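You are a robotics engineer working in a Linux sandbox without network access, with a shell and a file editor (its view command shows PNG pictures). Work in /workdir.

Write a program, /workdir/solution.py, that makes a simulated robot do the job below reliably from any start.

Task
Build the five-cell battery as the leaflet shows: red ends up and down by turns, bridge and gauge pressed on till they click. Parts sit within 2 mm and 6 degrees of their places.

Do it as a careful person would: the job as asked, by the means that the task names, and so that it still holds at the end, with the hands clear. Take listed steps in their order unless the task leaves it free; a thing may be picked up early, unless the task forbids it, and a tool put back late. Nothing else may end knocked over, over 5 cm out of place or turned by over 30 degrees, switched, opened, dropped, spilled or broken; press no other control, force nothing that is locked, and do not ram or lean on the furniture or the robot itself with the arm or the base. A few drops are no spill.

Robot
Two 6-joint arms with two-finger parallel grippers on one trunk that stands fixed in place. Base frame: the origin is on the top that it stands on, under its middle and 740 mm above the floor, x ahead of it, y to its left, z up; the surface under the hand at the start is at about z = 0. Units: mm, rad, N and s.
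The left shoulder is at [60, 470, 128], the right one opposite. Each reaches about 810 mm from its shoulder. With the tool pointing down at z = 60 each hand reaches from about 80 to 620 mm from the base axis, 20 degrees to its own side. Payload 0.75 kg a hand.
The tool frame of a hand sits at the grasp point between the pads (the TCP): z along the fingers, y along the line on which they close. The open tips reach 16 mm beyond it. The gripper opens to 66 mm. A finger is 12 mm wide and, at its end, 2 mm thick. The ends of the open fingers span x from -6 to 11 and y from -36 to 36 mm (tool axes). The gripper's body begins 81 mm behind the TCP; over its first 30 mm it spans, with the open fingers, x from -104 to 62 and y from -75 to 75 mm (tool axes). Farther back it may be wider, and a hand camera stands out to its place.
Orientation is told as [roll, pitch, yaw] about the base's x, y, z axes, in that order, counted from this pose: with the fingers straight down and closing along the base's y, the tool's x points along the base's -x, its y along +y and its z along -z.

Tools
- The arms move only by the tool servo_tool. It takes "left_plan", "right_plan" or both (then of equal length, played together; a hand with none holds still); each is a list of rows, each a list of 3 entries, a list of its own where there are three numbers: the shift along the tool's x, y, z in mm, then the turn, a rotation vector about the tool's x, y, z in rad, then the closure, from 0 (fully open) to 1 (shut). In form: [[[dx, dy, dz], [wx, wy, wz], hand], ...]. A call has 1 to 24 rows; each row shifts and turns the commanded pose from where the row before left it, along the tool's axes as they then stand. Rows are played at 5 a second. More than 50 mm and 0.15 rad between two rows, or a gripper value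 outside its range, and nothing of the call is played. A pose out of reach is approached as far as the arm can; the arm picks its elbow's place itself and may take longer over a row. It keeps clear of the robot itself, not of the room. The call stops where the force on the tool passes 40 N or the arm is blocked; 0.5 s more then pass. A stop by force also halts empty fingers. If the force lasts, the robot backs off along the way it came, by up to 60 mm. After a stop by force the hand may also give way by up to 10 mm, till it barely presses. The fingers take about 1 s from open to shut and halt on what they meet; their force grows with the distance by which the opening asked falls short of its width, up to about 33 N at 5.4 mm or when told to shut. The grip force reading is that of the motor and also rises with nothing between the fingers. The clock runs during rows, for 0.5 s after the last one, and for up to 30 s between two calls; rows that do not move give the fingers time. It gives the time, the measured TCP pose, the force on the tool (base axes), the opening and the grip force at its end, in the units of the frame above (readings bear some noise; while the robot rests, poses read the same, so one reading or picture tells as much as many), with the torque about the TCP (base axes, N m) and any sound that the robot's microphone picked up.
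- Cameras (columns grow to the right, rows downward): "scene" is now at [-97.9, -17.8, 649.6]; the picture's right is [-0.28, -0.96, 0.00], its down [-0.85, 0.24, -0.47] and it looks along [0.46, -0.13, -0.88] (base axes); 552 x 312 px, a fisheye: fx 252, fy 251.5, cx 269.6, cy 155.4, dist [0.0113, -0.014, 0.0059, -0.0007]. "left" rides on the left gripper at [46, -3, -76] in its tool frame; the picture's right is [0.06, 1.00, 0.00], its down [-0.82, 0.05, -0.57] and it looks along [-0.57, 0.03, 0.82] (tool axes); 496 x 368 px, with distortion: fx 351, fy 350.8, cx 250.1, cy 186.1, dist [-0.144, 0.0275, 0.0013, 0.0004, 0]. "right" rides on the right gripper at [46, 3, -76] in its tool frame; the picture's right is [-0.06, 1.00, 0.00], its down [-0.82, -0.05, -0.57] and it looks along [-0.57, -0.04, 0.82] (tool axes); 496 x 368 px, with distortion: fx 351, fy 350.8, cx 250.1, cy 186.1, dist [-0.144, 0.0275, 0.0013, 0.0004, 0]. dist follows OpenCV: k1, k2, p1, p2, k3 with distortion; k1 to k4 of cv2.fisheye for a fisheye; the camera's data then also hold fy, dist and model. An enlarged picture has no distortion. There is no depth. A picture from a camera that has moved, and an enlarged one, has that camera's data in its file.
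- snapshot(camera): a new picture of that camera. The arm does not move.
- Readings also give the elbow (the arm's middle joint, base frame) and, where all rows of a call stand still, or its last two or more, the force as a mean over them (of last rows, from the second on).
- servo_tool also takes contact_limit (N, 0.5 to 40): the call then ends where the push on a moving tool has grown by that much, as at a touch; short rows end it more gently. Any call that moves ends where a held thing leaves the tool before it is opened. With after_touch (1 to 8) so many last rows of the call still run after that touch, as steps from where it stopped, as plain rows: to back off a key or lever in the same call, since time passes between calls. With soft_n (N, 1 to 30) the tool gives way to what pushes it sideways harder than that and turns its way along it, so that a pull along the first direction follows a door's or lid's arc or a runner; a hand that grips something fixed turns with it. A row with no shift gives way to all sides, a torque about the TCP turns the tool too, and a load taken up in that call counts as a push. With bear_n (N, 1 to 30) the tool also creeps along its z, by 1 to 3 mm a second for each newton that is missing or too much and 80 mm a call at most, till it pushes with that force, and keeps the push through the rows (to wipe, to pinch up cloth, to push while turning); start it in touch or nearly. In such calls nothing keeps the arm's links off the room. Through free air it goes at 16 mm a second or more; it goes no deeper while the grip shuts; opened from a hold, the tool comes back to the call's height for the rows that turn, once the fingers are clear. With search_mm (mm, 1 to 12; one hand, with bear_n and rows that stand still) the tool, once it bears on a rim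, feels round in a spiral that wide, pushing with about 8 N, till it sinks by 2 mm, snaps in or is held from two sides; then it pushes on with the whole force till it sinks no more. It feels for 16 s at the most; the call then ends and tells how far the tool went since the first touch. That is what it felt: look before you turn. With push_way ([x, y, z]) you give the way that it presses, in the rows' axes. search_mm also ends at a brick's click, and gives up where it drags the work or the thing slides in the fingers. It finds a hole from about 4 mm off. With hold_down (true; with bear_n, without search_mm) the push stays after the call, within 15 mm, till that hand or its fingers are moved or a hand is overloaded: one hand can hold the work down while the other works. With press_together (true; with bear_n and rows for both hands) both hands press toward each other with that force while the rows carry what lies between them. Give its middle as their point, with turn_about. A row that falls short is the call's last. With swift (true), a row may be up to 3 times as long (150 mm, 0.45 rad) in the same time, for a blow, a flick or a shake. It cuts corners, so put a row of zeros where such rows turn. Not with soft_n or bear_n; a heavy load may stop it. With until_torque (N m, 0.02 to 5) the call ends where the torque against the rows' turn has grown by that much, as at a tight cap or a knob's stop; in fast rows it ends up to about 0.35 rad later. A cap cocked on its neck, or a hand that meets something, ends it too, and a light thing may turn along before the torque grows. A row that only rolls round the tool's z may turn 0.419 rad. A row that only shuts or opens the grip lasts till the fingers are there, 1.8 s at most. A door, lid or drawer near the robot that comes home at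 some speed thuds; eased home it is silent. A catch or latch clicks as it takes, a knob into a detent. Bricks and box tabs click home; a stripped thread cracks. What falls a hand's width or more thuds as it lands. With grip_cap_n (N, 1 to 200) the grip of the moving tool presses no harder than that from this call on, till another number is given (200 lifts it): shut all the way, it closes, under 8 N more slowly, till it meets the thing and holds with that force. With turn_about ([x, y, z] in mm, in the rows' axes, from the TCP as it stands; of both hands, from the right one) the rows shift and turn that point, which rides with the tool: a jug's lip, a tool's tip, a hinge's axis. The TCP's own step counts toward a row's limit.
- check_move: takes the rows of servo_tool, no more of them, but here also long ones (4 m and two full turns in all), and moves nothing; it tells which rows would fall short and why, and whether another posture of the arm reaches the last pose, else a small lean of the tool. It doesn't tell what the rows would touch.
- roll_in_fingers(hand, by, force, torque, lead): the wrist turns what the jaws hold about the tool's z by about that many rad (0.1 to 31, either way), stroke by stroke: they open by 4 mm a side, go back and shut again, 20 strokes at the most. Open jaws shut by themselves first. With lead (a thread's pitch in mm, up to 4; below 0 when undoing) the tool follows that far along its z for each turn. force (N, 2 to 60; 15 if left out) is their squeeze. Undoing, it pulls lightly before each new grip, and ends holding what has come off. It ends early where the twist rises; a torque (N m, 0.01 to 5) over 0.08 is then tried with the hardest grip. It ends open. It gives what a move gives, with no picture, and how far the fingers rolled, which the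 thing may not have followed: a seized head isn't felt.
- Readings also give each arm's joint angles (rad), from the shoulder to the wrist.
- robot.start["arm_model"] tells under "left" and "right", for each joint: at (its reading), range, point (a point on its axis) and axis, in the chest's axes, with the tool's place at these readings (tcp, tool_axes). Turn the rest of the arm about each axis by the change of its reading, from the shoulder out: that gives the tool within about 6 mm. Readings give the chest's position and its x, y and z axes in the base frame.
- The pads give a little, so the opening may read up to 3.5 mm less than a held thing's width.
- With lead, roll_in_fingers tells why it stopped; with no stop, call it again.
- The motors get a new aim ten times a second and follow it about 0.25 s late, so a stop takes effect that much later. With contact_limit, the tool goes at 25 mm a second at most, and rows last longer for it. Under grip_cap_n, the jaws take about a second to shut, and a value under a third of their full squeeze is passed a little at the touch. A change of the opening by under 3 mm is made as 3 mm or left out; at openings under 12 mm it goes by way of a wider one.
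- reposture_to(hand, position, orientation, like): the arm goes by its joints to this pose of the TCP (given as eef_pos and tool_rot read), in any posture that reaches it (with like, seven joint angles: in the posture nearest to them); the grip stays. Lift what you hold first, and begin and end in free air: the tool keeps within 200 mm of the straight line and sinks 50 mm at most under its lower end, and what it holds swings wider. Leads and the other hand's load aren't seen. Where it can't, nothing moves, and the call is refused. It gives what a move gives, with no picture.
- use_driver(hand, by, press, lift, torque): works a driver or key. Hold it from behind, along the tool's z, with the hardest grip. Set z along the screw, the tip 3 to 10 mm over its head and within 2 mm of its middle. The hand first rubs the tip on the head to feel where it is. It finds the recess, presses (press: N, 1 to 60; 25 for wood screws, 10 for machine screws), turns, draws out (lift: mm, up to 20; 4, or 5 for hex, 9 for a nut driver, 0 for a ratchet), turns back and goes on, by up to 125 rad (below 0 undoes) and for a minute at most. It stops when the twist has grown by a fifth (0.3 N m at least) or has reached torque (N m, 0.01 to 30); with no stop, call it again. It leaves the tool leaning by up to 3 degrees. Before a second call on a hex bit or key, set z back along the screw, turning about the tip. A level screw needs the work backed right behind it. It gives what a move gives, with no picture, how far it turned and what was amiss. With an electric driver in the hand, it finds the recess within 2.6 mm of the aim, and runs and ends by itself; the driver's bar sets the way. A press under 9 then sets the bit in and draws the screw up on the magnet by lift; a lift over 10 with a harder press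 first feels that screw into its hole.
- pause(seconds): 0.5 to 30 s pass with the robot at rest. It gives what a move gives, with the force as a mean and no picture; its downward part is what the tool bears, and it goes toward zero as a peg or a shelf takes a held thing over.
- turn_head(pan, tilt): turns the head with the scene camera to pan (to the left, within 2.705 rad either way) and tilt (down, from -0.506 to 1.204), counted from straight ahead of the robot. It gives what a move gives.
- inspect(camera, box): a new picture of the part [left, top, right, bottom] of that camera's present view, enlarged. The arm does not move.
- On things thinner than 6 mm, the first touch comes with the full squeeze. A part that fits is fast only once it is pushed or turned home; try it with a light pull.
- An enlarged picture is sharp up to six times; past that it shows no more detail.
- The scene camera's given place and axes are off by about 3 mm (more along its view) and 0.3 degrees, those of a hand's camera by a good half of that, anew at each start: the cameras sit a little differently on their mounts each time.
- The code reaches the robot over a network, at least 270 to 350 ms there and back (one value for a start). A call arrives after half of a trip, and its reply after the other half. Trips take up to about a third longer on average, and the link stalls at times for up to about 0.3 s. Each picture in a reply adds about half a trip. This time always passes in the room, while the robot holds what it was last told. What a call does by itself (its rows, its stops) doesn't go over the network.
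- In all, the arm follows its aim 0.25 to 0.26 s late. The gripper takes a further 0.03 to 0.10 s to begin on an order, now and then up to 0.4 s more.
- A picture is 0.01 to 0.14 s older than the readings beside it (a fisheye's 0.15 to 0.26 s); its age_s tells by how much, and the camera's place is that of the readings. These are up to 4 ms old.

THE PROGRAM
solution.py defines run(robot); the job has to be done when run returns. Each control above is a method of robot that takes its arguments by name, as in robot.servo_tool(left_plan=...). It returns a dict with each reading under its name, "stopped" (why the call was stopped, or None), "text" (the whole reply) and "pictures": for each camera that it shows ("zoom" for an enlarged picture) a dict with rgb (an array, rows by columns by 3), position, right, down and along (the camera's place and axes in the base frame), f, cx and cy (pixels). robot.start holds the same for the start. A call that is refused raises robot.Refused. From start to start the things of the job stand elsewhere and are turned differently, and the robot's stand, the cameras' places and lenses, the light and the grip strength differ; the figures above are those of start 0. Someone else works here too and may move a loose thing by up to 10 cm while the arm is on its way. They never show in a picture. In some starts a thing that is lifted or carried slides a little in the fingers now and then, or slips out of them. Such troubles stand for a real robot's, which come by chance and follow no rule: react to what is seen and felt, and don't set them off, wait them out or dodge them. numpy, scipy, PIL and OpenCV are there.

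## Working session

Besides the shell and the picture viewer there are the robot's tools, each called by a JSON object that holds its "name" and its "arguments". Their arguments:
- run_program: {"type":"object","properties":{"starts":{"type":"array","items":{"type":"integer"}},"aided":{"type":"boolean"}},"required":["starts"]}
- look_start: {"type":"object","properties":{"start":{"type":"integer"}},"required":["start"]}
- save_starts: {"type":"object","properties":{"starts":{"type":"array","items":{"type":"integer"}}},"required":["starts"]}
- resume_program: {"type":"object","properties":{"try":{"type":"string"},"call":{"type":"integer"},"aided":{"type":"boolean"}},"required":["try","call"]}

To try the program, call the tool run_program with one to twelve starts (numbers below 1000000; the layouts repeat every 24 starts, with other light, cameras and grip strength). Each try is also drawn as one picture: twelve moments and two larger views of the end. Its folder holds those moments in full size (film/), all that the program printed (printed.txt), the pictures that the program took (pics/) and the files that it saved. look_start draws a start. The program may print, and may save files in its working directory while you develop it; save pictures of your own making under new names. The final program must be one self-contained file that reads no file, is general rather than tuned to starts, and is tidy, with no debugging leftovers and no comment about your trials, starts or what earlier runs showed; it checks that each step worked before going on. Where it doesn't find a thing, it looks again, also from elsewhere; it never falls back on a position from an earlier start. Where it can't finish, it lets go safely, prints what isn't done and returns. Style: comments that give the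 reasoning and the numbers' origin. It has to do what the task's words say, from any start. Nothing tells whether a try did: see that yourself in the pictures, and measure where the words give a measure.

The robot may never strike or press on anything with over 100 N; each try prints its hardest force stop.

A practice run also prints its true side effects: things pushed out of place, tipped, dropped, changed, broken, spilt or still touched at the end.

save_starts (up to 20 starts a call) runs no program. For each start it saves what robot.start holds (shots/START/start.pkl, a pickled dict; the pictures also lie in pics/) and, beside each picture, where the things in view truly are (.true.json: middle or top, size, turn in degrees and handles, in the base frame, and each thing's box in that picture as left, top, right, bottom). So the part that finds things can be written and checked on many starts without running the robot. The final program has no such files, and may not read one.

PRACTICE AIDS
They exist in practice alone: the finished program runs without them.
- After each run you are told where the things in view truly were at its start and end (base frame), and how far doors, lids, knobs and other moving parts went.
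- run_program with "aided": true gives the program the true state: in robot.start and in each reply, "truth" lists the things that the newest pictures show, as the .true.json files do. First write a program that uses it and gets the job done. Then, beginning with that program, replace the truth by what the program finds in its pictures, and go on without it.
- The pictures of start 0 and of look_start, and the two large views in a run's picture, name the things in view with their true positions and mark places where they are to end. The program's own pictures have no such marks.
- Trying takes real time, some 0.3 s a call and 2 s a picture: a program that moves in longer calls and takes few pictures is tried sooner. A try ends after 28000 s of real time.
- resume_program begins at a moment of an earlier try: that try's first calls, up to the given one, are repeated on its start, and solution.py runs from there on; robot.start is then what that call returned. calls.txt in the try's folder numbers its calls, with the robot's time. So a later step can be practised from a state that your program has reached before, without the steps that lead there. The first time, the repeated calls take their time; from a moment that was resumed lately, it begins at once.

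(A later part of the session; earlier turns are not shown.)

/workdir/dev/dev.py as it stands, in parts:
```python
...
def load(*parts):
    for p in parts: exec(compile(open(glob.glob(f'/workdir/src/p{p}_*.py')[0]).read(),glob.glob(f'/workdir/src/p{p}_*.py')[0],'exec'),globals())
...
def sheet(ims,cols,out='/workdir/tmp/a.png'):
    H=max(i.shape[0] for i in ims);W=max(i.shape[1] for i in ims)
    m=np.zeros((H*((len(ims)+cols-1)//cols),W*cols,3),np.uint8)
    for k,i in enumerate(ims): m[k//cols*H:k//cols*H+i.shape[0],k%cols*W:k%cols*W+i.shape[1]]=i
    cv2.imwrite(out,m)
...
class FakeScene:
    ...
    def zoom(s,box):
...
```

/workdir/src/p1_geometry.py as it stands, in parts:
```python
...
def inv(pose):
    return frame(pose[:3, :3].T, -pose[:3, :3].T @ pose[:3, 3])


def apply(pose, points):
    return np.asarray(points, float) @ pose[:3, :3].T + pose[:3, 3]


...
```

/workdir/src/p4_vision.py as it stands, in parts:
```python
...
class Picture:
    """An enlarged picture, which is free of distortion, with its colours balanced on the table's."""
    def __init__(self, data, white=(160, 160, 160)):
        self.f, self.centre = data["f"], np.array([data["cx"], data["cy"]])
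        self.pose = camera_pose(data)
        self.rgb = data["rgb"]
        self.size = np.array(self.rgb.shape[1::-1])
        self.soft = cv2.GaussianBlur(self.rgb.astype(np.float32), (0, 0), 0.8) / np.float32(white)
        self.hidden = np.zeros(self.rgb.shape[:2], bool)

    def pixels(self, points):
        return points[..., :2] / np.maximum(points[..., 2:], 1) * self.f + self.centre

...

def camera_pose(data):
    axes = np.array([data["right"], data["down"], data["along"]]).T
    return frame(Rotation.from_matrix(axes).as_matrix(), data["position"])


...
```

View /workdir/tmp/a.png

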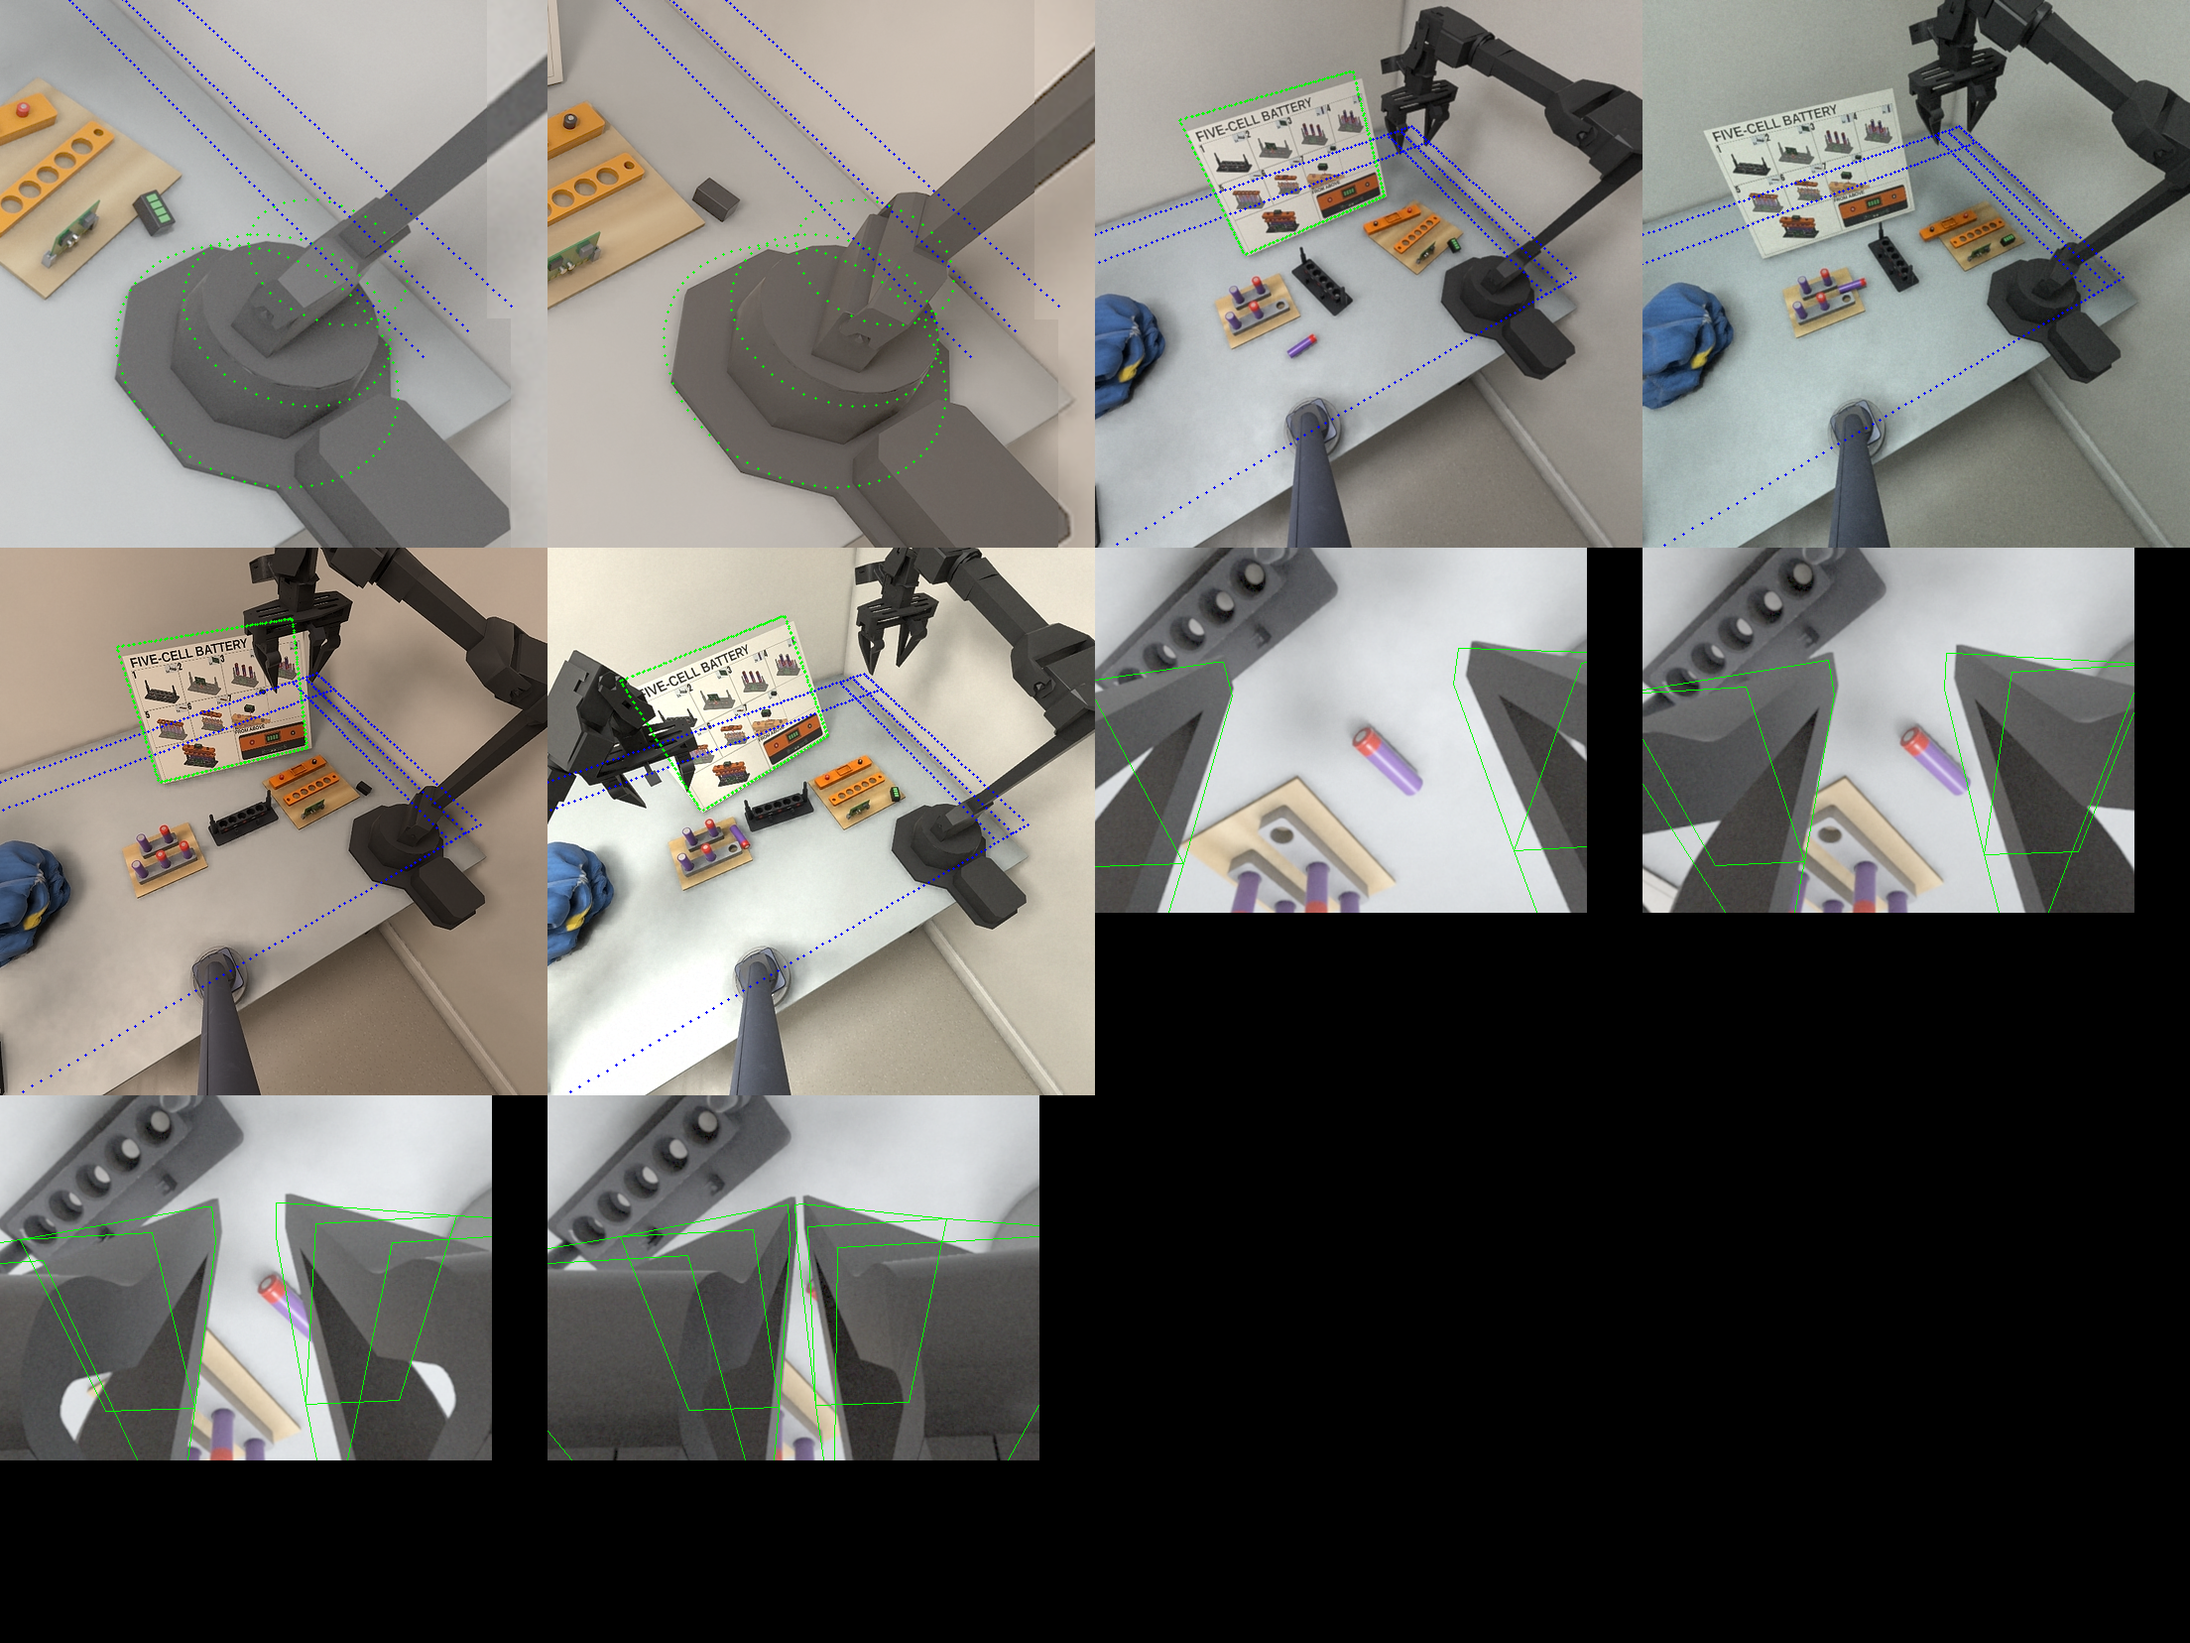

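```bash
cd /workdir; python3 - <<'EOF'
s=open('src/p4_vision.py').read()
s=s.replace('''        self.hidden = np.zeros(self.rgb.shape[:2], bool)
''','''        self.paints = name_paints(self.soft)
        self.hidden = np.zeros(self.rgb.shape[:2], bool)
''')
s=s.replace('''def camera_pose(data):''','''def name_paints(colours):
    """The likeliest paint of each pixel. Grey and metal pass for the table, and orange turns pink in a glare."""
    hue, saturation, value = cv2.split(cv2.cvtColor(colours, cv2.COLOR_RGB2HSV))
    tinted = (saturation > 0.2) & (saturation * value > 0.06)
    return np.select([tinted & ((hue < 13) | (hue > 330)),
                      tinted & (hue < 48) & (saturation > np.interp(hue, (20, 32), (0.3, 0.7))),
                      tinted & (hue < 56) & (value > 0.3),
                      tinted & (hue >= 56) & (hue < 175),
                      tinted & (hue > 245),
                      value < 0.5,
                      (saturation > 0.07) & (hue < 70) & (value > 0.8)],
                     [RED, ORANGE, WOOD, GREEN, PURPLE, BLACK, PAPER], TABLE).astype(np.uint8)


def camera_pose(data):''')
open('src/p4_vision.py','w').write(s)
EOF
cd dev; cat > chk2.py <<'EOF'
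from dev import *
COL=np.array([(150,150,150),(0,0,0),(255,128,0),(140,60,220),(255,0,0),(0,200,0),(220,200,130),(100,100,100),(200,200,200),(255,255,255)],np.uint8)[:,::-1]
ims=[]
for s in (0,3,5,6,9,13,14,16,19,21,22,23):
    fs=FakeScene(s); d=fs.zoom((135,25,395,285)); pic=Picture(d)
    uv=pic.pixels(apply(inv(pic.pose),[(x,y,0) for x in range(100,400,10) for y in range(-330,150,10)])).astype(int)
    white=np.median(d['rgb'][uv[:,1],uv[:,0]],0); print(s,white)
    ims.append(COL[Picture(d,white).paints][100:480])
L=pickle.load(open('/workdir/runs/005_start0/log.pkl','rb'))
white=np.median(L[8]['r']['pictures']['zoom']['rgb'].reshape(-1,3),0); print(white)
for n in (20,32,62,78,99,121,131,141): ims.append(COL[Picture(L[n]['r']['pictures']['zoom'],white).paints])
sheet(ims,4)
EOF
python3 chk2.py | tr '\n' ' '
```

```text
0 [163. 166. 166.] 3 [171. 176. 177.] 5 [150. 136. 121.] 6 [146. 151. 154.] 9 [159. 146. 135.] 13 [178.  171.5 161. ] 14 [168. 169. 161.] 16 [151.  145.  133.5] 19 [159. 160. 156.] 21 [210. 211. 203.] 22 [159. 147. 131.] 23 [180. 191. 193.] [128. 132. 133.] 
```

View /workdir/tmp/a.png

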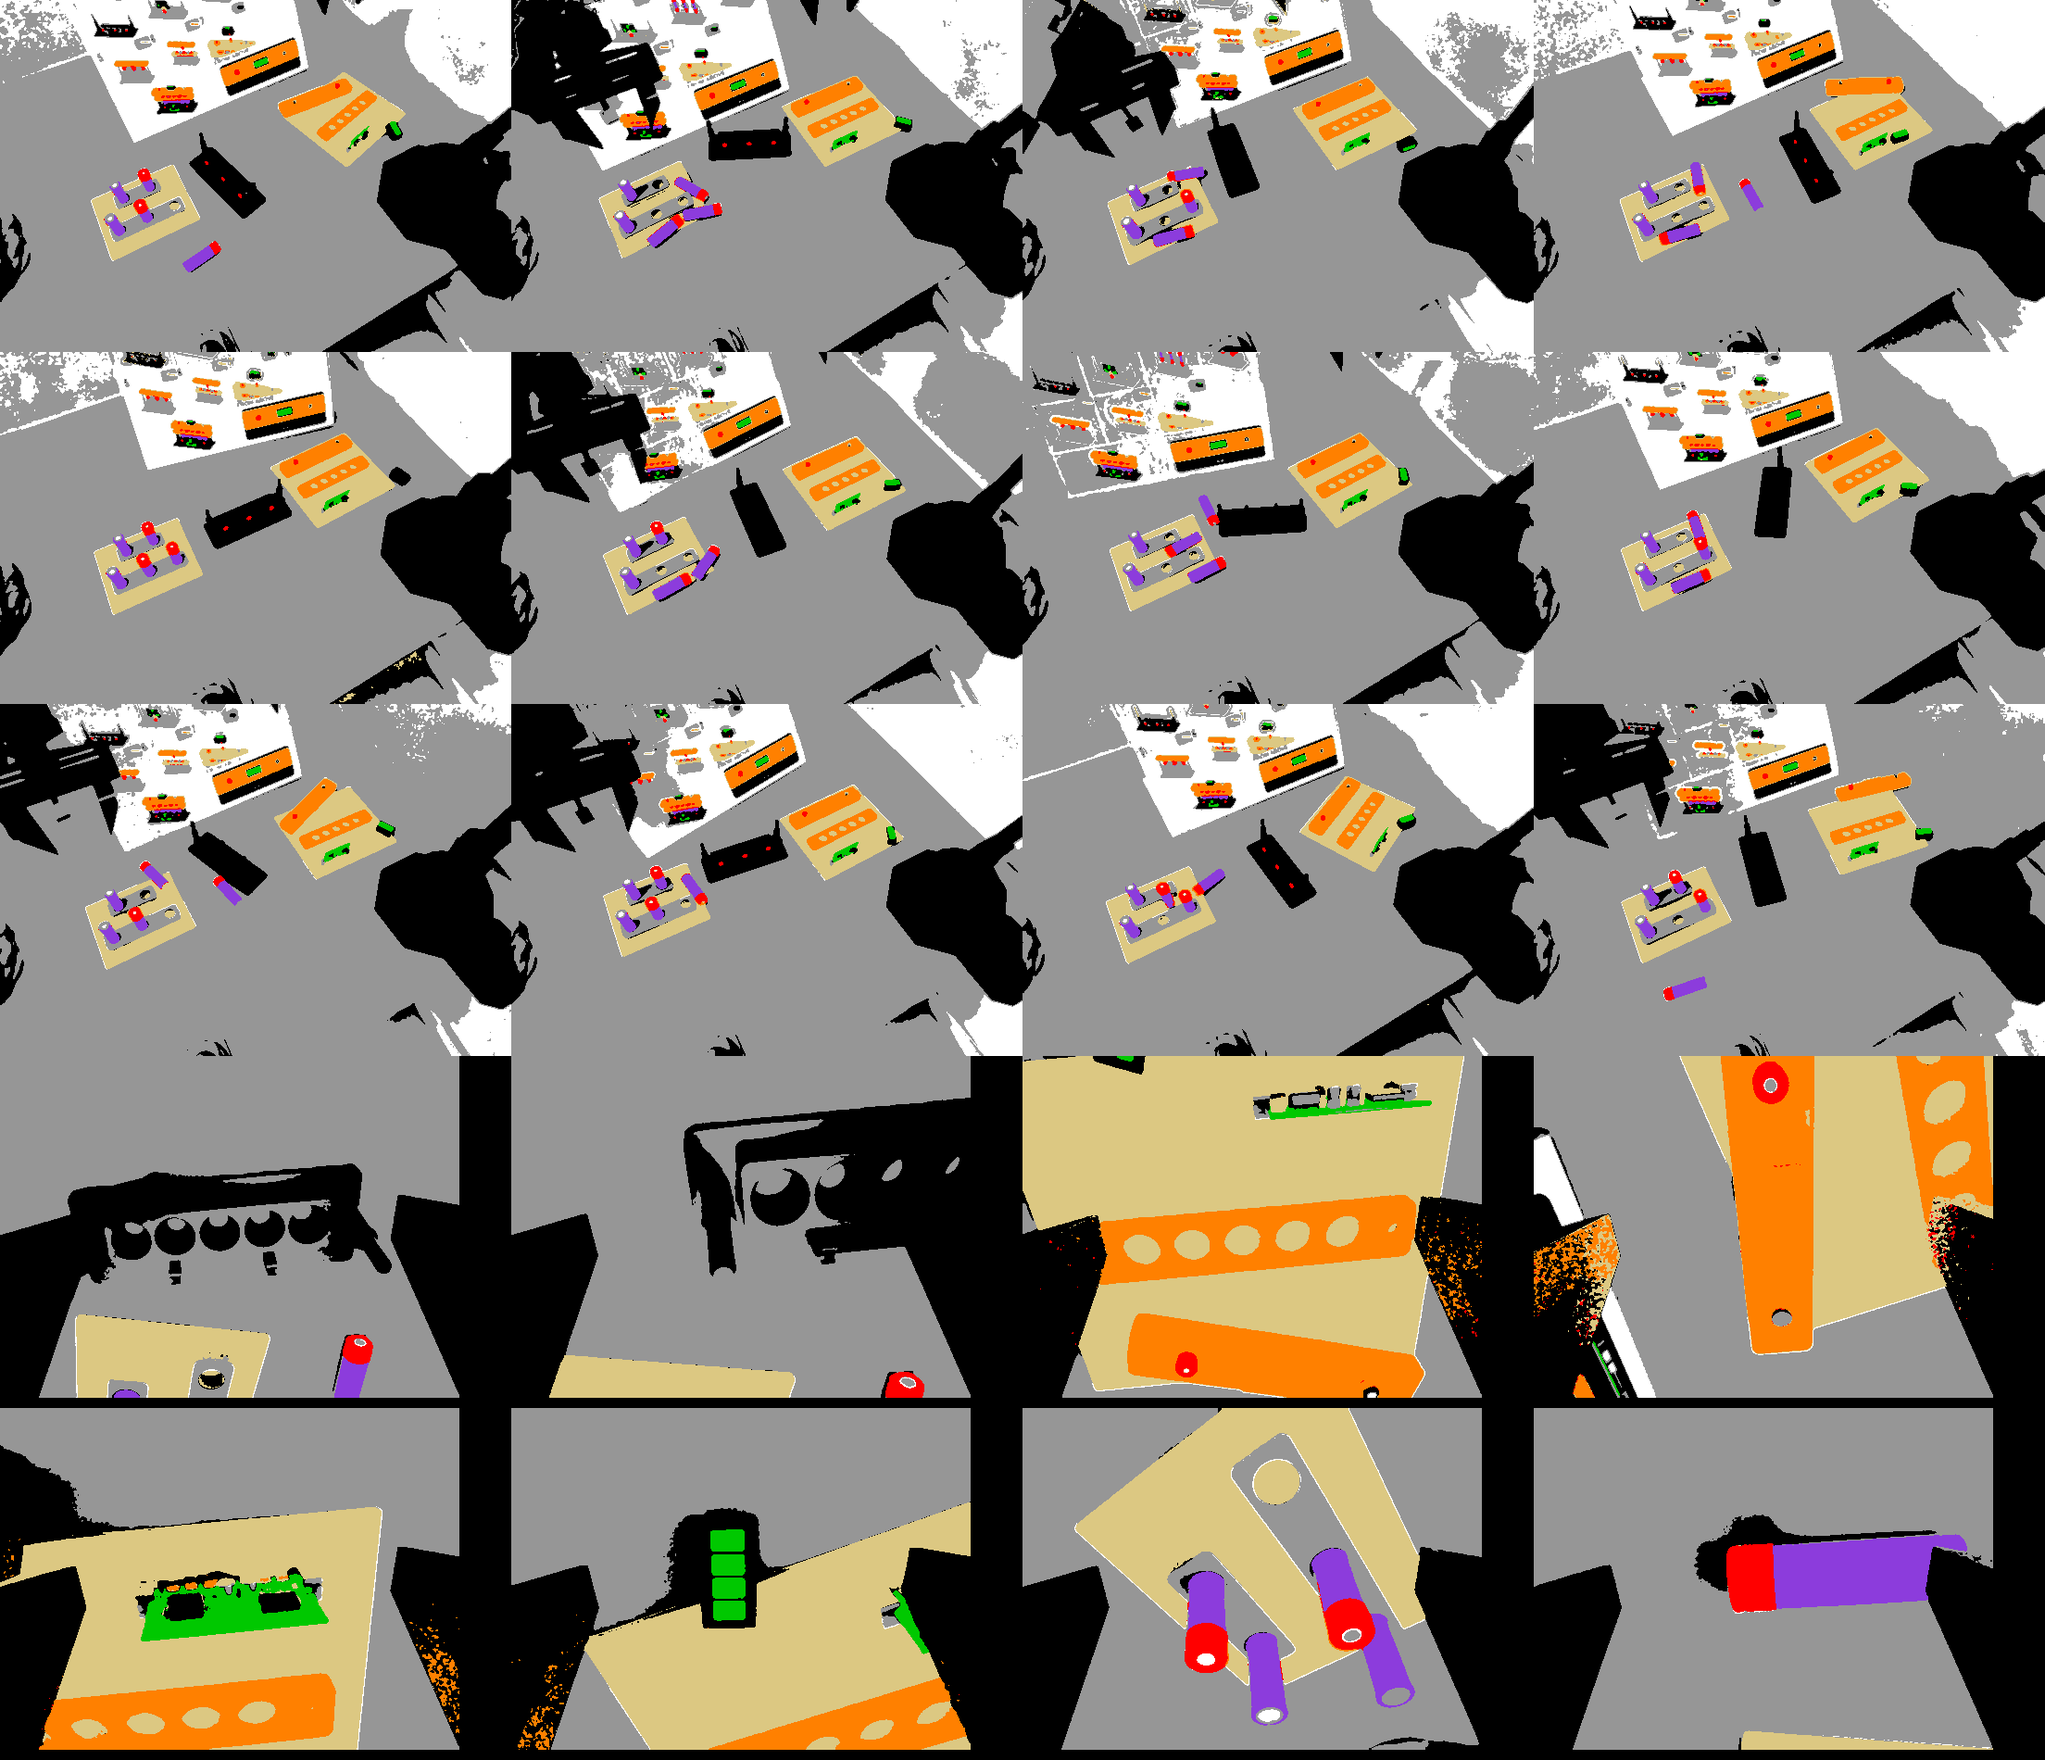

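```bash
cd /workdir; ls; ls src dev; wc -l src/*.py; cat src/p1_geometry.py src/p2_shapes.py
```

```text
dev
mont.py
pics
runs
shots
solution.py
src
start0
survey
tmp
dev:
an1.py
an2.py
chk1.py
chk2.py
core0.py
dev.py
dims1.py
dims2.py
dims3.py
explib.py
fit1.py
fit2.py
fit3.py
fit4.py
grip1.py
kin0.py
show.py

src:
p1_geometry.py
p2_shapes.py
p3_models.py
p4_vision.py
p5_arm.py
   72 src/p1_geometry.py
  113 src/p2_shapes.py
   57 src/p3_models.py
  141 src/p4_vision.py
  149 src/p5_arm.py
  532 total
"""Build the five-cell battery with the right arm.

Every thing on the bench has a model made of boxes and cylinders. Its edges are fitted to the
pictures, and one Kalman filter turns these fits into the poses of the things and into the
errors of the arm's joints and of both cameras. Each part is looked at before it is gripped,
again in the fingers, and once more in its place. Units: mm, rad, N and s.
"""
from collections import namedtuple
from itertools import product

import cv2
import numpy as np
from scipy.spatial.transform import Rotation


class Trouble(Exception):
    """A step did not go as it should; the bench has to be looked over again."""


# ---------------------------------------------------------------- poses, as 4 x 4 matrices

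def frame(rotation=np.eye(3), origin=(0, 0, 0)):
    pose = np.eye(4)
    pose[:3, :3], pose[:3, 3] = rotation, origin
    return pose


def shift(x=0, y=0, z=0):
    return frame(origin=(x, y, z))


def turn(x=0, y=0, z=0):
    return frame(cv2.Rodrigues(np.array([x, y, z], float))[0])


def inv(pose):
    return frame(pose[:3, :3].T, -pose[:3, :3].T @ pose[:3, 3])


def apply(pose, points):
    return np.asarray(points, float) @ pose[:3, :3].T + pose[:3, 3]


def step(x):
    """The pose of a twist: three shifts, then a rotation vector."""
    return shift(*x[:3]) @ turn(*x[3:])


def twist(pose):
    return np.r_[pose[:3, 3], Rotation.from_matrix(pose[:3, :3]).as_rotvec()]


def adjoint(pose):
    """Carries a small twist from the axes of `pose` into those that `pose` is given in."""
    rotation = pose[:3, :3]
    return np.block([[rotation, np.cross(pose[:3, 3], rotation.T).T], [np.zeros((3, 3)), rotation]])


def spread(sigmas, axes=np.eye(4)):
    """Covariance of a pose whose six errors are independent along `axes`, given in its own frame."""
    carry = adjoint(axes)
    return carry @ np.diag(np.square(sigmas)) @ carry.T


def axes_of(pose):
    return frame(pose[:3, :3])


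def circle(count):
    return np.linspace(0, 2 * np.pi, count, endpoint=False)


# ---------------------------------------------------------------- shapes

TABLE, BLACK, ORANGE, PURPLE, RED, GREEN, WOOD, GREY, METAL, PAPER = range(10)
EDGE_GAP = 1.5                      # between the points at which an edge is looked for


class Prism:
    """An upright box or cylinder in its thing's frame, less its holes.

    `rims` tells which of its lower and upper rim are sharp enough to measure by.
    """

    def __init__(self, paint, middle, half, z, corner=0., holes=(), rims=(True, True)):
        self.paint, self.z, self.corner, self.holes, self.sharp = paint, z, corner, holes, rims
        self.middle, self.half = np.array(middle, float), np.array(half, float)
        self.round = corner >= max(half)

    def span(self, origin, rays):
        """Where each ray (a column) enters and leaves the prism, and through which faces."""
        a, b = (self.z[0] - origin[2]) / rays[2], (self.z[1] - origin[2]) / rays[2]
        enter, leave = np.minimum(a, b), np.maximum(a, b)
        face_in, face_out = np.zeros((2, len(a)), int)
        start = origin[:2] - self.middle
        if self.round:
            norm = rays[0] ** 2 + rays[1] ** 2
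            nearest = -(start @ rays[:2]) / norm
            square = nearest ** 2 - (start @ start - self.corner ** 2) / norm
            chord = np.sqrt(np.maximum(square, 0))
            slabs = [(np.where(square > 0, nearest - chord, np.inf), nearest + chord)]
        else:
            ends = [((-h - s) / r, (h - s) / r) for h, s, r in zip(self.half, start, rays)]
            slabs = [(np.minimum(a, b), np.maximum(a, b)) for a, b in ends]
        for face, (a, b) in enumerate(slabs, 1):
            face_in[a > enter], face_out[b < leave] = face, face
            enter, leave = np.maximum(enter, a), np.minimum(leave, b)
        return enter, leave, face_in, face_out

    def hit(self, origin, rays):
        enter, leave, face, _ = self.span(origin, rays)
        for k, hole in enumerate(self.holes, 1):
            a, b, _, wall = hole.span(origin, rays)
            inside = (a <= enter + 1e-6) & (b > enter)
            enter, face = np.where(inside, b, enter), np.where(inside, wall + 3 * k, face)
        return np.where((enter < leave - 1e-6) & (enter > 0), enter, np.inf), face

    def outline(self, gap):
        """Points round the prism's footprint, and its direction at each."""
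        if self.round:
            angle = circle(max(12, int(2 * np.pi * self.corner / gap)))
            out = np.c_[np.cos(angle), np.sin(angle)]
            return self.middle + self.corner * out, out[:, ::-1] * [-1, 1]
        points, along = [], []
        for out in np.array([(1, 0), (-1, 0), (0, 1), (0, -1)]):
            length = self.half @ abs(out[::-1]) - max(self.corner, 0.4)
            for s in np.linspace(-length, length, max(2, int(2 * length / gap))):
                points.append(self.middle + out * self.half + s * out[::-1])
                along.append(out[::-1])
        return np.array(points), np.array(along)

    def rims(self):
        """Rows of a point on a sharp rim and the rim's direction there."""
        points, along = self.outline(EDGE_GAP)
        flat = np.zeros(len(points))
        own = [np.c_[points, flat + z, along, flat] for z, sharp in zip(self.z, self.sharp) if sharp]
        return own + [rim for hole in self.holes for rim in hole.rims()]

    def uprights(self, eye):
        """The same for a box's upright edges, or for a cylinder's outline as seen from `eye`."""
        low, high = self.z
        if high - low < 3 or (self.corner > 1 and not self.round):
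            return []
        if self.round:
            sight = eye[:2] - self.middle
            wide = np.arccos(min(1, self.corner / np.hypot(*sight)))
            angle = np.arctan2(sight[1], sight[0]) + np.array([wide, -wide])
            feet = self.middle + self.corner * np.c_[np.cos(angle), np.sin(angle)]
        else:
            feet = self.middle + (self.half - 0.3 * self.corner) * list(product((1, -1), repeat=2))
        heights = np.linspace(low + 1, high - 1, int((high - low) / EDGE_GAP))
        return [np.array([(*foot, z, 0, 0, 1) for foot in feet for z in heights])]

    def distance(self, points):
        """How far each point is from the prism, its holes filled; below 0 inside it."""
        side = abs(points[:, :2] - self.middle) - self.half + self.corner
        side = np.hypot(*np.maximum(side, 0).T) + np.minimum(side.max(1), 0) - self.corner
        up = np.maximum(self.z[0] - points[:, 2], points[:, 2] - self.z[1])
        return np.hypot(np.maximum(side, 0), np.maximum(up, 0)) + np.minimum(np.maximum(side, up), 0)


def disc(paint, middle, radius, z, **more):
    return Prism(paint, middle, (radius, radius), z, radius, **more)


class Kind:
    """The model of a thing: its prisms, the colours that betray it and the ways it can rest."""

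    def __init__(self, name, colours, prisms, rests=(np.eye(4),)):
        self.name, self.colours, self.prisms, self.rests = name, colours, prisms, rests
        self.rims = np.vstack([rim for prism in prisms for rim in prism.rims()])
        low = np.min([[*(p.middle - p.half), p.z[0]] for p in prisms], 0)
        high = np.max([[*(p.middle + p.half), p.z[1]] for p in prisms], 0)
        self.corners = np.array(list(product(*zip(low, high))))
        self.middle, self.radius = (low + high) / 2, np.linalg.norm(high - low) / 2
        self.skin = np.array([(*point, z) for p in prisms for point in p.outline(6)[0]
                              for z in np.linspace(*p.z, 2 + int((p.z[1] - p.z[0]) / 12))])

    def edges(self, eye):
        return np.vstack([self.rims] + [edge for prism in self.prisms for edge in prism.uprights(eye)])

    def distance(self, points):
        return np.min([prism.distance(points) for prism in self.prisms], 0)
```

```bash
cd /workdir; cat src/p3_models.py src/p4_vision.py
```

```text
# ---------------------------------------------------------------- the things, as measured in close-ups

# In the finished battery all these frames are parallel: x along the row of cells, the card on the -y side.
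SOCKETS = [(24 * k, 0) for k in range(-2, 3)]
POSTS = [(-72, 0), (72, 0)]
BASE_TOP = 6                        # of the two wooden boards and of the holder's plate
BEVEL = 0.7                         # their lower edges show this far above the table
UPPER_RIM, NO_RIM = (False, True), (False, False)
UPRIGHT, OVERTURNED = np.eye(4), turn(x=np.pi)
ON_ITS_SIDE = turn(x=np.pi / 2), turn(x=-np.pi / 2)

HOLDER = Kind("holder", [BLACK], [
    Prism(BLACK, (0, -8), (82, 30), (BEVEL, BASE_TOP), 5),
    Prism(BLACK, (0, 0), (62, 14), (BASE_TOP, 26), 3,
          [disc(None, at, radius, z, rims=UPPER_RIM) for radius, z in ((11, (24.6, 26)), (9.5, (BASE_TOP, 24.6)))
           for at in SOCKETS]),
    *[disc(METAL, at, 5, (BASE_TOP, 6.3), rims=UPPER_RIM) for at in SOCKETS],
    *[disc(BLACK, at, 6.4, (BASE_TOP, 48.3)) for at in POSTS],
    *[disc(BLACK, at, 3.9, (48.3, 77), rims=NO_RIM) for at in POSTS],
    *[Prism(BLACK, (x, -28), (3.2, 4), (BASE_TOP, 24.6)) for x in (-28.25, 28.25)]])
CARD = Kind("card", [GREEN], [
    Prism(GREEN, (0, 0), (28, 0.8), (-19, 19)),
    Prism(BLACK, (-15.1, -1.8), (5.9, 1), (4, 12.3)),
    Prism(BLACK, (14.5, -2.9), (5.5, 2.1), (1, 11)),
    *[Prism(METAL, (x, -2.9), (2.6, 2.1), (-5.5, 0), 2, rims=NO_RIM) for x in (-6.7, 1.2)]],
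    (UPRIGHT, *ON_ITS_SIDE))
CELL = Kind("cell", [PURPLE, RED], [
    disc(PURPLE, (0, 0), 9, (-32.2, 19.9)),
    disc(RED, (0, 0), 9, (19.9, 32.1), rims=UPPER_RIM),
    disc(METAL, (0, 0), 4.6, (32.1, 32.3), rims=UPPER_RIM),
    disc(METAL, (0, 0), 6.8, (-32.3, -32.2), rims=(True, False))],
    (UPRIGHT, OVERTURNED, ON_ITS_SIDE[0]))
SPACER = Kind("spacer", [ORANGE], [
    Prism(ORANGE, (0, 0), (80, 14), (-4, 4), 4,
          [disc(None, at, 10, (-4, 4)) for at in SOCKETS] + [disc(None, at, 4.5, (-4, 4)) for at in POSTS])])
BRIDGE = Kind("bridge", [ORANGE], [
    Prism(ORANGE, (0, 0), (82, 16), (-6.6, 7), 4),
    Prism(ORANGE, (0, 0), (19.8, 11.6), (7, 12.2), 0, [Prism(None, (0, 0), (17.5, 9.4), (7, 12.2))]),
    *[disc(paint, (x, 0), 5.8, (7, 15.5)) for paint, x in ((RED, -52), (BLACK, 52))],
    *[disc(METAL, (x, 0), 2.4, (15.5, 15.7), rims=UPPER_RIM) for x in (-52, 52)]],
    (UPRIGHT, OVERTURNED, *ON_ITS_SIDE))
GAUGE = Kind("gauge", [BLACK, GREEN], [
    Prism(BLACK, (0, 0), (17, 8.9), (-8.7, 8.7), 1),
    *[Prism(GREEN, (6.85 * k, 0), (2.75, 4.7), (8.7, 8.8), rims=UPPER_RIM) for k in (-1.5, -0.5, 0.5, 1.5)]],
    (UPRIGHT, ON_ITS_SIDE[0], OVERTURNED, turn(y=np.pi / 2)))
RACK = Kind("rack", [WOOD], [
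    Prism(WOOD, (0, 0), (80, 65), (BEVEL, BASE_TOP)),
    *[Prism(GREY, (0, y), (xs[-1] + 16.5, 14), (BASE_TOP, 21.7), 4,
            [disc(None, (x, y), 10.2, (BASE_TOP, 21.7), rims=UPPER_RIM) for x in xs])
      for y, xs in ((-28, (-50, 0, 50)), (28, (-25, 25)))]])
BOARD = Kind("parts board", [WOOD], [
    Prism(WOOD, (0, 0), (95, 85), (BEVEL, BASE_TOP)),
    *[Prism(GREY, (x, -67), (3.2, 4), (BASE_TOP, 20)) for x in (-68.3, -11.7)]])
LEAFLET = Kind("leaflet", [PAPER], [Prism(PAPER, (0, 0), (210, 160), (-3, 0))], (turn(x=np.radians(55)),))
ARM_BASE = Kind("arm's base", [], [disc(BLACK, (0, 0), radius, (0, top)) for radius, top in ((106, 18), (72, 80), (50, 150))])


# ---------------------------------------------------------------- vision

# The paints' colours under white light, the table's taken as 1.
PALETTE = np.array([(1, 1, 1), (.25, .25, .27), (1.2, .62, .12), (.55, .35, .85), (1.1, .22, .2), (.22, .52, .27),
                    (1.05, .85, .55), (.75, .75, .77), (.95, .95, .95), (1.25, 1.18, 1.08)])
Edges = namedtuple("Edges", "points pixels normals before beyond")
Fit = namedtuple("Fit", "pose information quality")


class Picture:
    """An enlarged picture, which is free of distortion, with its colours balanced on the table's."""

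    def __init__(self, data, white=(160, 160, 160)):
        self.f, self.centre = data["f"], np.array([data["cx"], data["cy"]])
        self.pose = camera_pose(data)
        self.rgb = data["rgb"]
        self.size = np.array(self.rgb.shape[1::-1])
        self.soft = cv2.GaussianBlur(self.rgb.astype(np.float32), (0, 0), 0.8) / np.float32(white)
        self.paints = name_paints(self.soft)
        self.hidden = np.zeros(self.rgb.shape[:2], bool)

    def pixels(self, points):
        return points[..., :2] / np.maximum(points[..., 2:], 1) * self.f + self.centre

    def rays(self, pixels):
        return np.c_[(pixels - self.centre) / self.f, np.ones(len(pixels))]

    def shows(self, pixels):
        inside = ((pixels > 4) & (pixels < self.size - 5)).all(1)
        column, row = np.clip(pixels, 0, self.size - 1).astype(int).T
        return inside & ~self.hidden[row, column]


def name_paints(colours):
    """The likeliest paint of each pixel. Grey and metal pass for the table, and orange turns pink in a glare."""
    hue, saturation, value = cv2.split(cv2.cvtColor(colours, cv2.COLOR_RGB2HSV))
    tinted = (saturation > 0.2) & (saturation * value > 0.06)
    return np.select([tinted & ((hue < 13) | (hue > 330)),
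                      tinted & (hue < 48) & (saturation > np.interp(hue, (20, 32), (0.3, 0.7))),
                      tinted & (hue < 56) & (value > 0.3),
                      tinted & (hue >= 56) & (hue < 175),
                      tinted & (hue > 245),
                      value < 0.5,
                      (saturation > 0.07) & (hue < 70) & (value > 0.8)],
                     [RED, ORANGE, WOOD, GREEN, PURPLE, BLACK, PAPER], TABLE).astype(np.uint8)


def camera_pose(data):
    axes = np.array([data["right"], data["down"], data["along"]]).T
    return frame(Rotation.from_matrix(axes).as_matrix(), data["position"])


def cast(bodies, rays):
    """Depth, paint, face and body that each ray meets first; bodies are (kind, pose in the camera)."""
    depth = np.full(len(rays), np.inf)
    paint, face, body = np.zeros(len(rays), int), np.zeros(len(rays), int), np.full(len(rays), -1)
    unit = rays / np.linalg.norm(rays, axis=1)[:, None]
    for n, (kind, pose) in enumerate(bodies):
        middle = apply(pose, kind.middle)
        near = np.flatnonzero(middle @ middle - (unit @ middle) ** 2 < kind.radius ** 2)
        eye, own = inv(pose)[:3, 3], (rays[near] @ pose[:3, :3]).T + 1e-12
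        for k, prism in enumerate(kind.prisms if len(near) else ()):
            distance, side = prism.hit(eye, own)
            first = distance < depth[near]
            met = near[first]
            depth[met], paint[met], body[met] = distance[first], prism.paint, n
            face[met] = (n * 64 + k + 1) * 64 + side[first]
    return depth, paint, face, body


def visible_edges(picture, bodies):
    """The edge points of the first body that show, with no other edge within 2.5 px to confuse them."""
    kind, pose = bodies[0]
    edges = kind.edges(inv(pose)[:3, 3])
    points = apply(pose, edges[:, :3])
    pixels = picture.pixels(points)
    along = picture.pixels(apply(pose, edges[:, :3] + 0.1 * edges[:, 3:])) - pixels
    length = np.hypot(*along.T) + 1e-9
    normals = along[:, ::-1] * [-1, 1] / length[:, None]
    keep = np.flatnonzero(picture.shows(pixels) & (points[:, 2] > 20) & (length * points[:, 2] > 0.02 * picture.f))
    keep = keep[cast(bodies, picture.rays(pixels[keep]))[0] > points[keep, 2] - 0.3]
    probes = np.vstack([pixels[keep] + s * normals[keep] for s in (-2.5, -0.3, 0.3, 2.5)])
    _, paint, face, _ = (result.reshape(4, -1) for result in cast(bodies, picture.rays(probes)))
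    plain = (paint[0] == paint[1]) & (paint[2] == paint[3]) & (face[1] != face[2])
    plain &= (paint[1] != paint[2]) | ((face[0] == face[1]) & (face[2] == face[3]))
    keep = keep[plain]
    return Edges(edges[keep, :3], pixels[keep], normals[keep], paint[1, plain], paint[2, plain])


def find_edges(picture, edges, reach):
    """How far along its normal each edge point really lies, and how distinct it is there (0 to 1)."""
    way = np.arange(-reach - 2, reach + 2.1, 0.5)
    lines = edges.pixels[:, None] + way[None, :, None] * edges.normals[:, None]
    aside = (edges.normals[:, ::-1] * [-1.5, 1.5])[:, None]
    colour = sum(cv2.remap(picture.soft, np.float32(lines + k * aside), None, cv2.INTER_LINEAR,
                           borderMode=cv2.BORDER_REPLICATE) for k in (-1, 0, 1)) / 3
    change, way = colour[:, 2:] - colour[:, :-2], way[1:-1]
    strength = np.linalg.norm(change, axis=2)
    # Between two paints that differ clearly, the colour has to change the right way.
    expected = PALETTE[edges.beyond] - PALETTE[edges.before]
    contrast = np.linalg.norm(expected, axis=1)[:, None]
    strength[(contrast > 0.4) & (np.einsum("nkc,nc->nk", change, expected) < 0.2 * contrast * strength)] = 0
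    peak = (strength[:, 1:-1] >= strength[:, :-2]) & (strength[:, 1:-1] > strength[:, 2:])
    score = peak * np.sqrt(strength[:, 1:-1]) * np.exp(-0.5 * (way[1:-1] / (0.6 * reach)) ** 2)
    best, rows = score.argmax(1) + 1, np.arange(len(score))
    a, b, c = (strength[rows, best + k] for k in (-1, 0, 1))
    weight = np.clip((b - 0.02) / 0.09, 0, 1) * (score.max(1) > 0)      # the grain reaches 0.02
    return (way[best] + 0.25 * (a - c) / np.minimum(a - 2 * b + c, -1e-6)) * (weight > 0), weight


def slopes(picture, pose, points, normals):
    """Pixels that each point moves along its normal per unit of the body's twist."""
    seen = apply(pose, points)
    pull = np.c_[normals, -(normals * seen[:, :2]).sum(1) / seen[:, 2]] * picture.f / seen[:, 2:] @ pose[:3, :3]
    return np.c_[pull, np.cross(points, pull)]


def fit_edges(picture, bodies, start, doubt, reaches=(10, 6, 4, 3)):
    """Fit the first body to the picture, from `start`; its listed pose is the prior, `doubt` its covariance.

    The quality is the share of its edges between two paints that then lie within 1.2 px of a real one.
    """
    (kind, prior), pose, firmness = bodies[0], start, np.linalg.inv(doubt)
    for reach in reaches:
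        edges = visible_edges(picture, [(kind, pose)] + bodies[1:])
        if len(edges.points) < 12:
            return None
        offset, weight = find_edges(picture, edges, reach)
        jacobian = slopes(picture, pose, edges.points, edges.normals)
        so_far, x = twist(inv(prior) @ pose), np.zeros(6)
        for scale in reach / np.arange(1, 6):
            # Errors run alike along an edge, so each point counts as no better than half the reach.
            trust = weight / (1 + ((offset - jacobian @ x) / scale) ** 2) ** 2 / (reach / 2) ** 2
            information = jacobian.T @ (jacobian * trust[:, None])
            x = np.linalg.solve(information + firmness, jacobian.T @ (trust * offset) - firmness @ so_far)
        pose = pose @ step(x)
    clear = np.linalg.norm(PALETTE[edges.beyond] - PALETTE[edges.before], axis=1) > 0.4
    met = (abs(offset - jacobian @ x) < 1.2) & (weight > 0.15)
    return Fit(pose, information, met[clear].sum() / (clear.sum() + 2))
```

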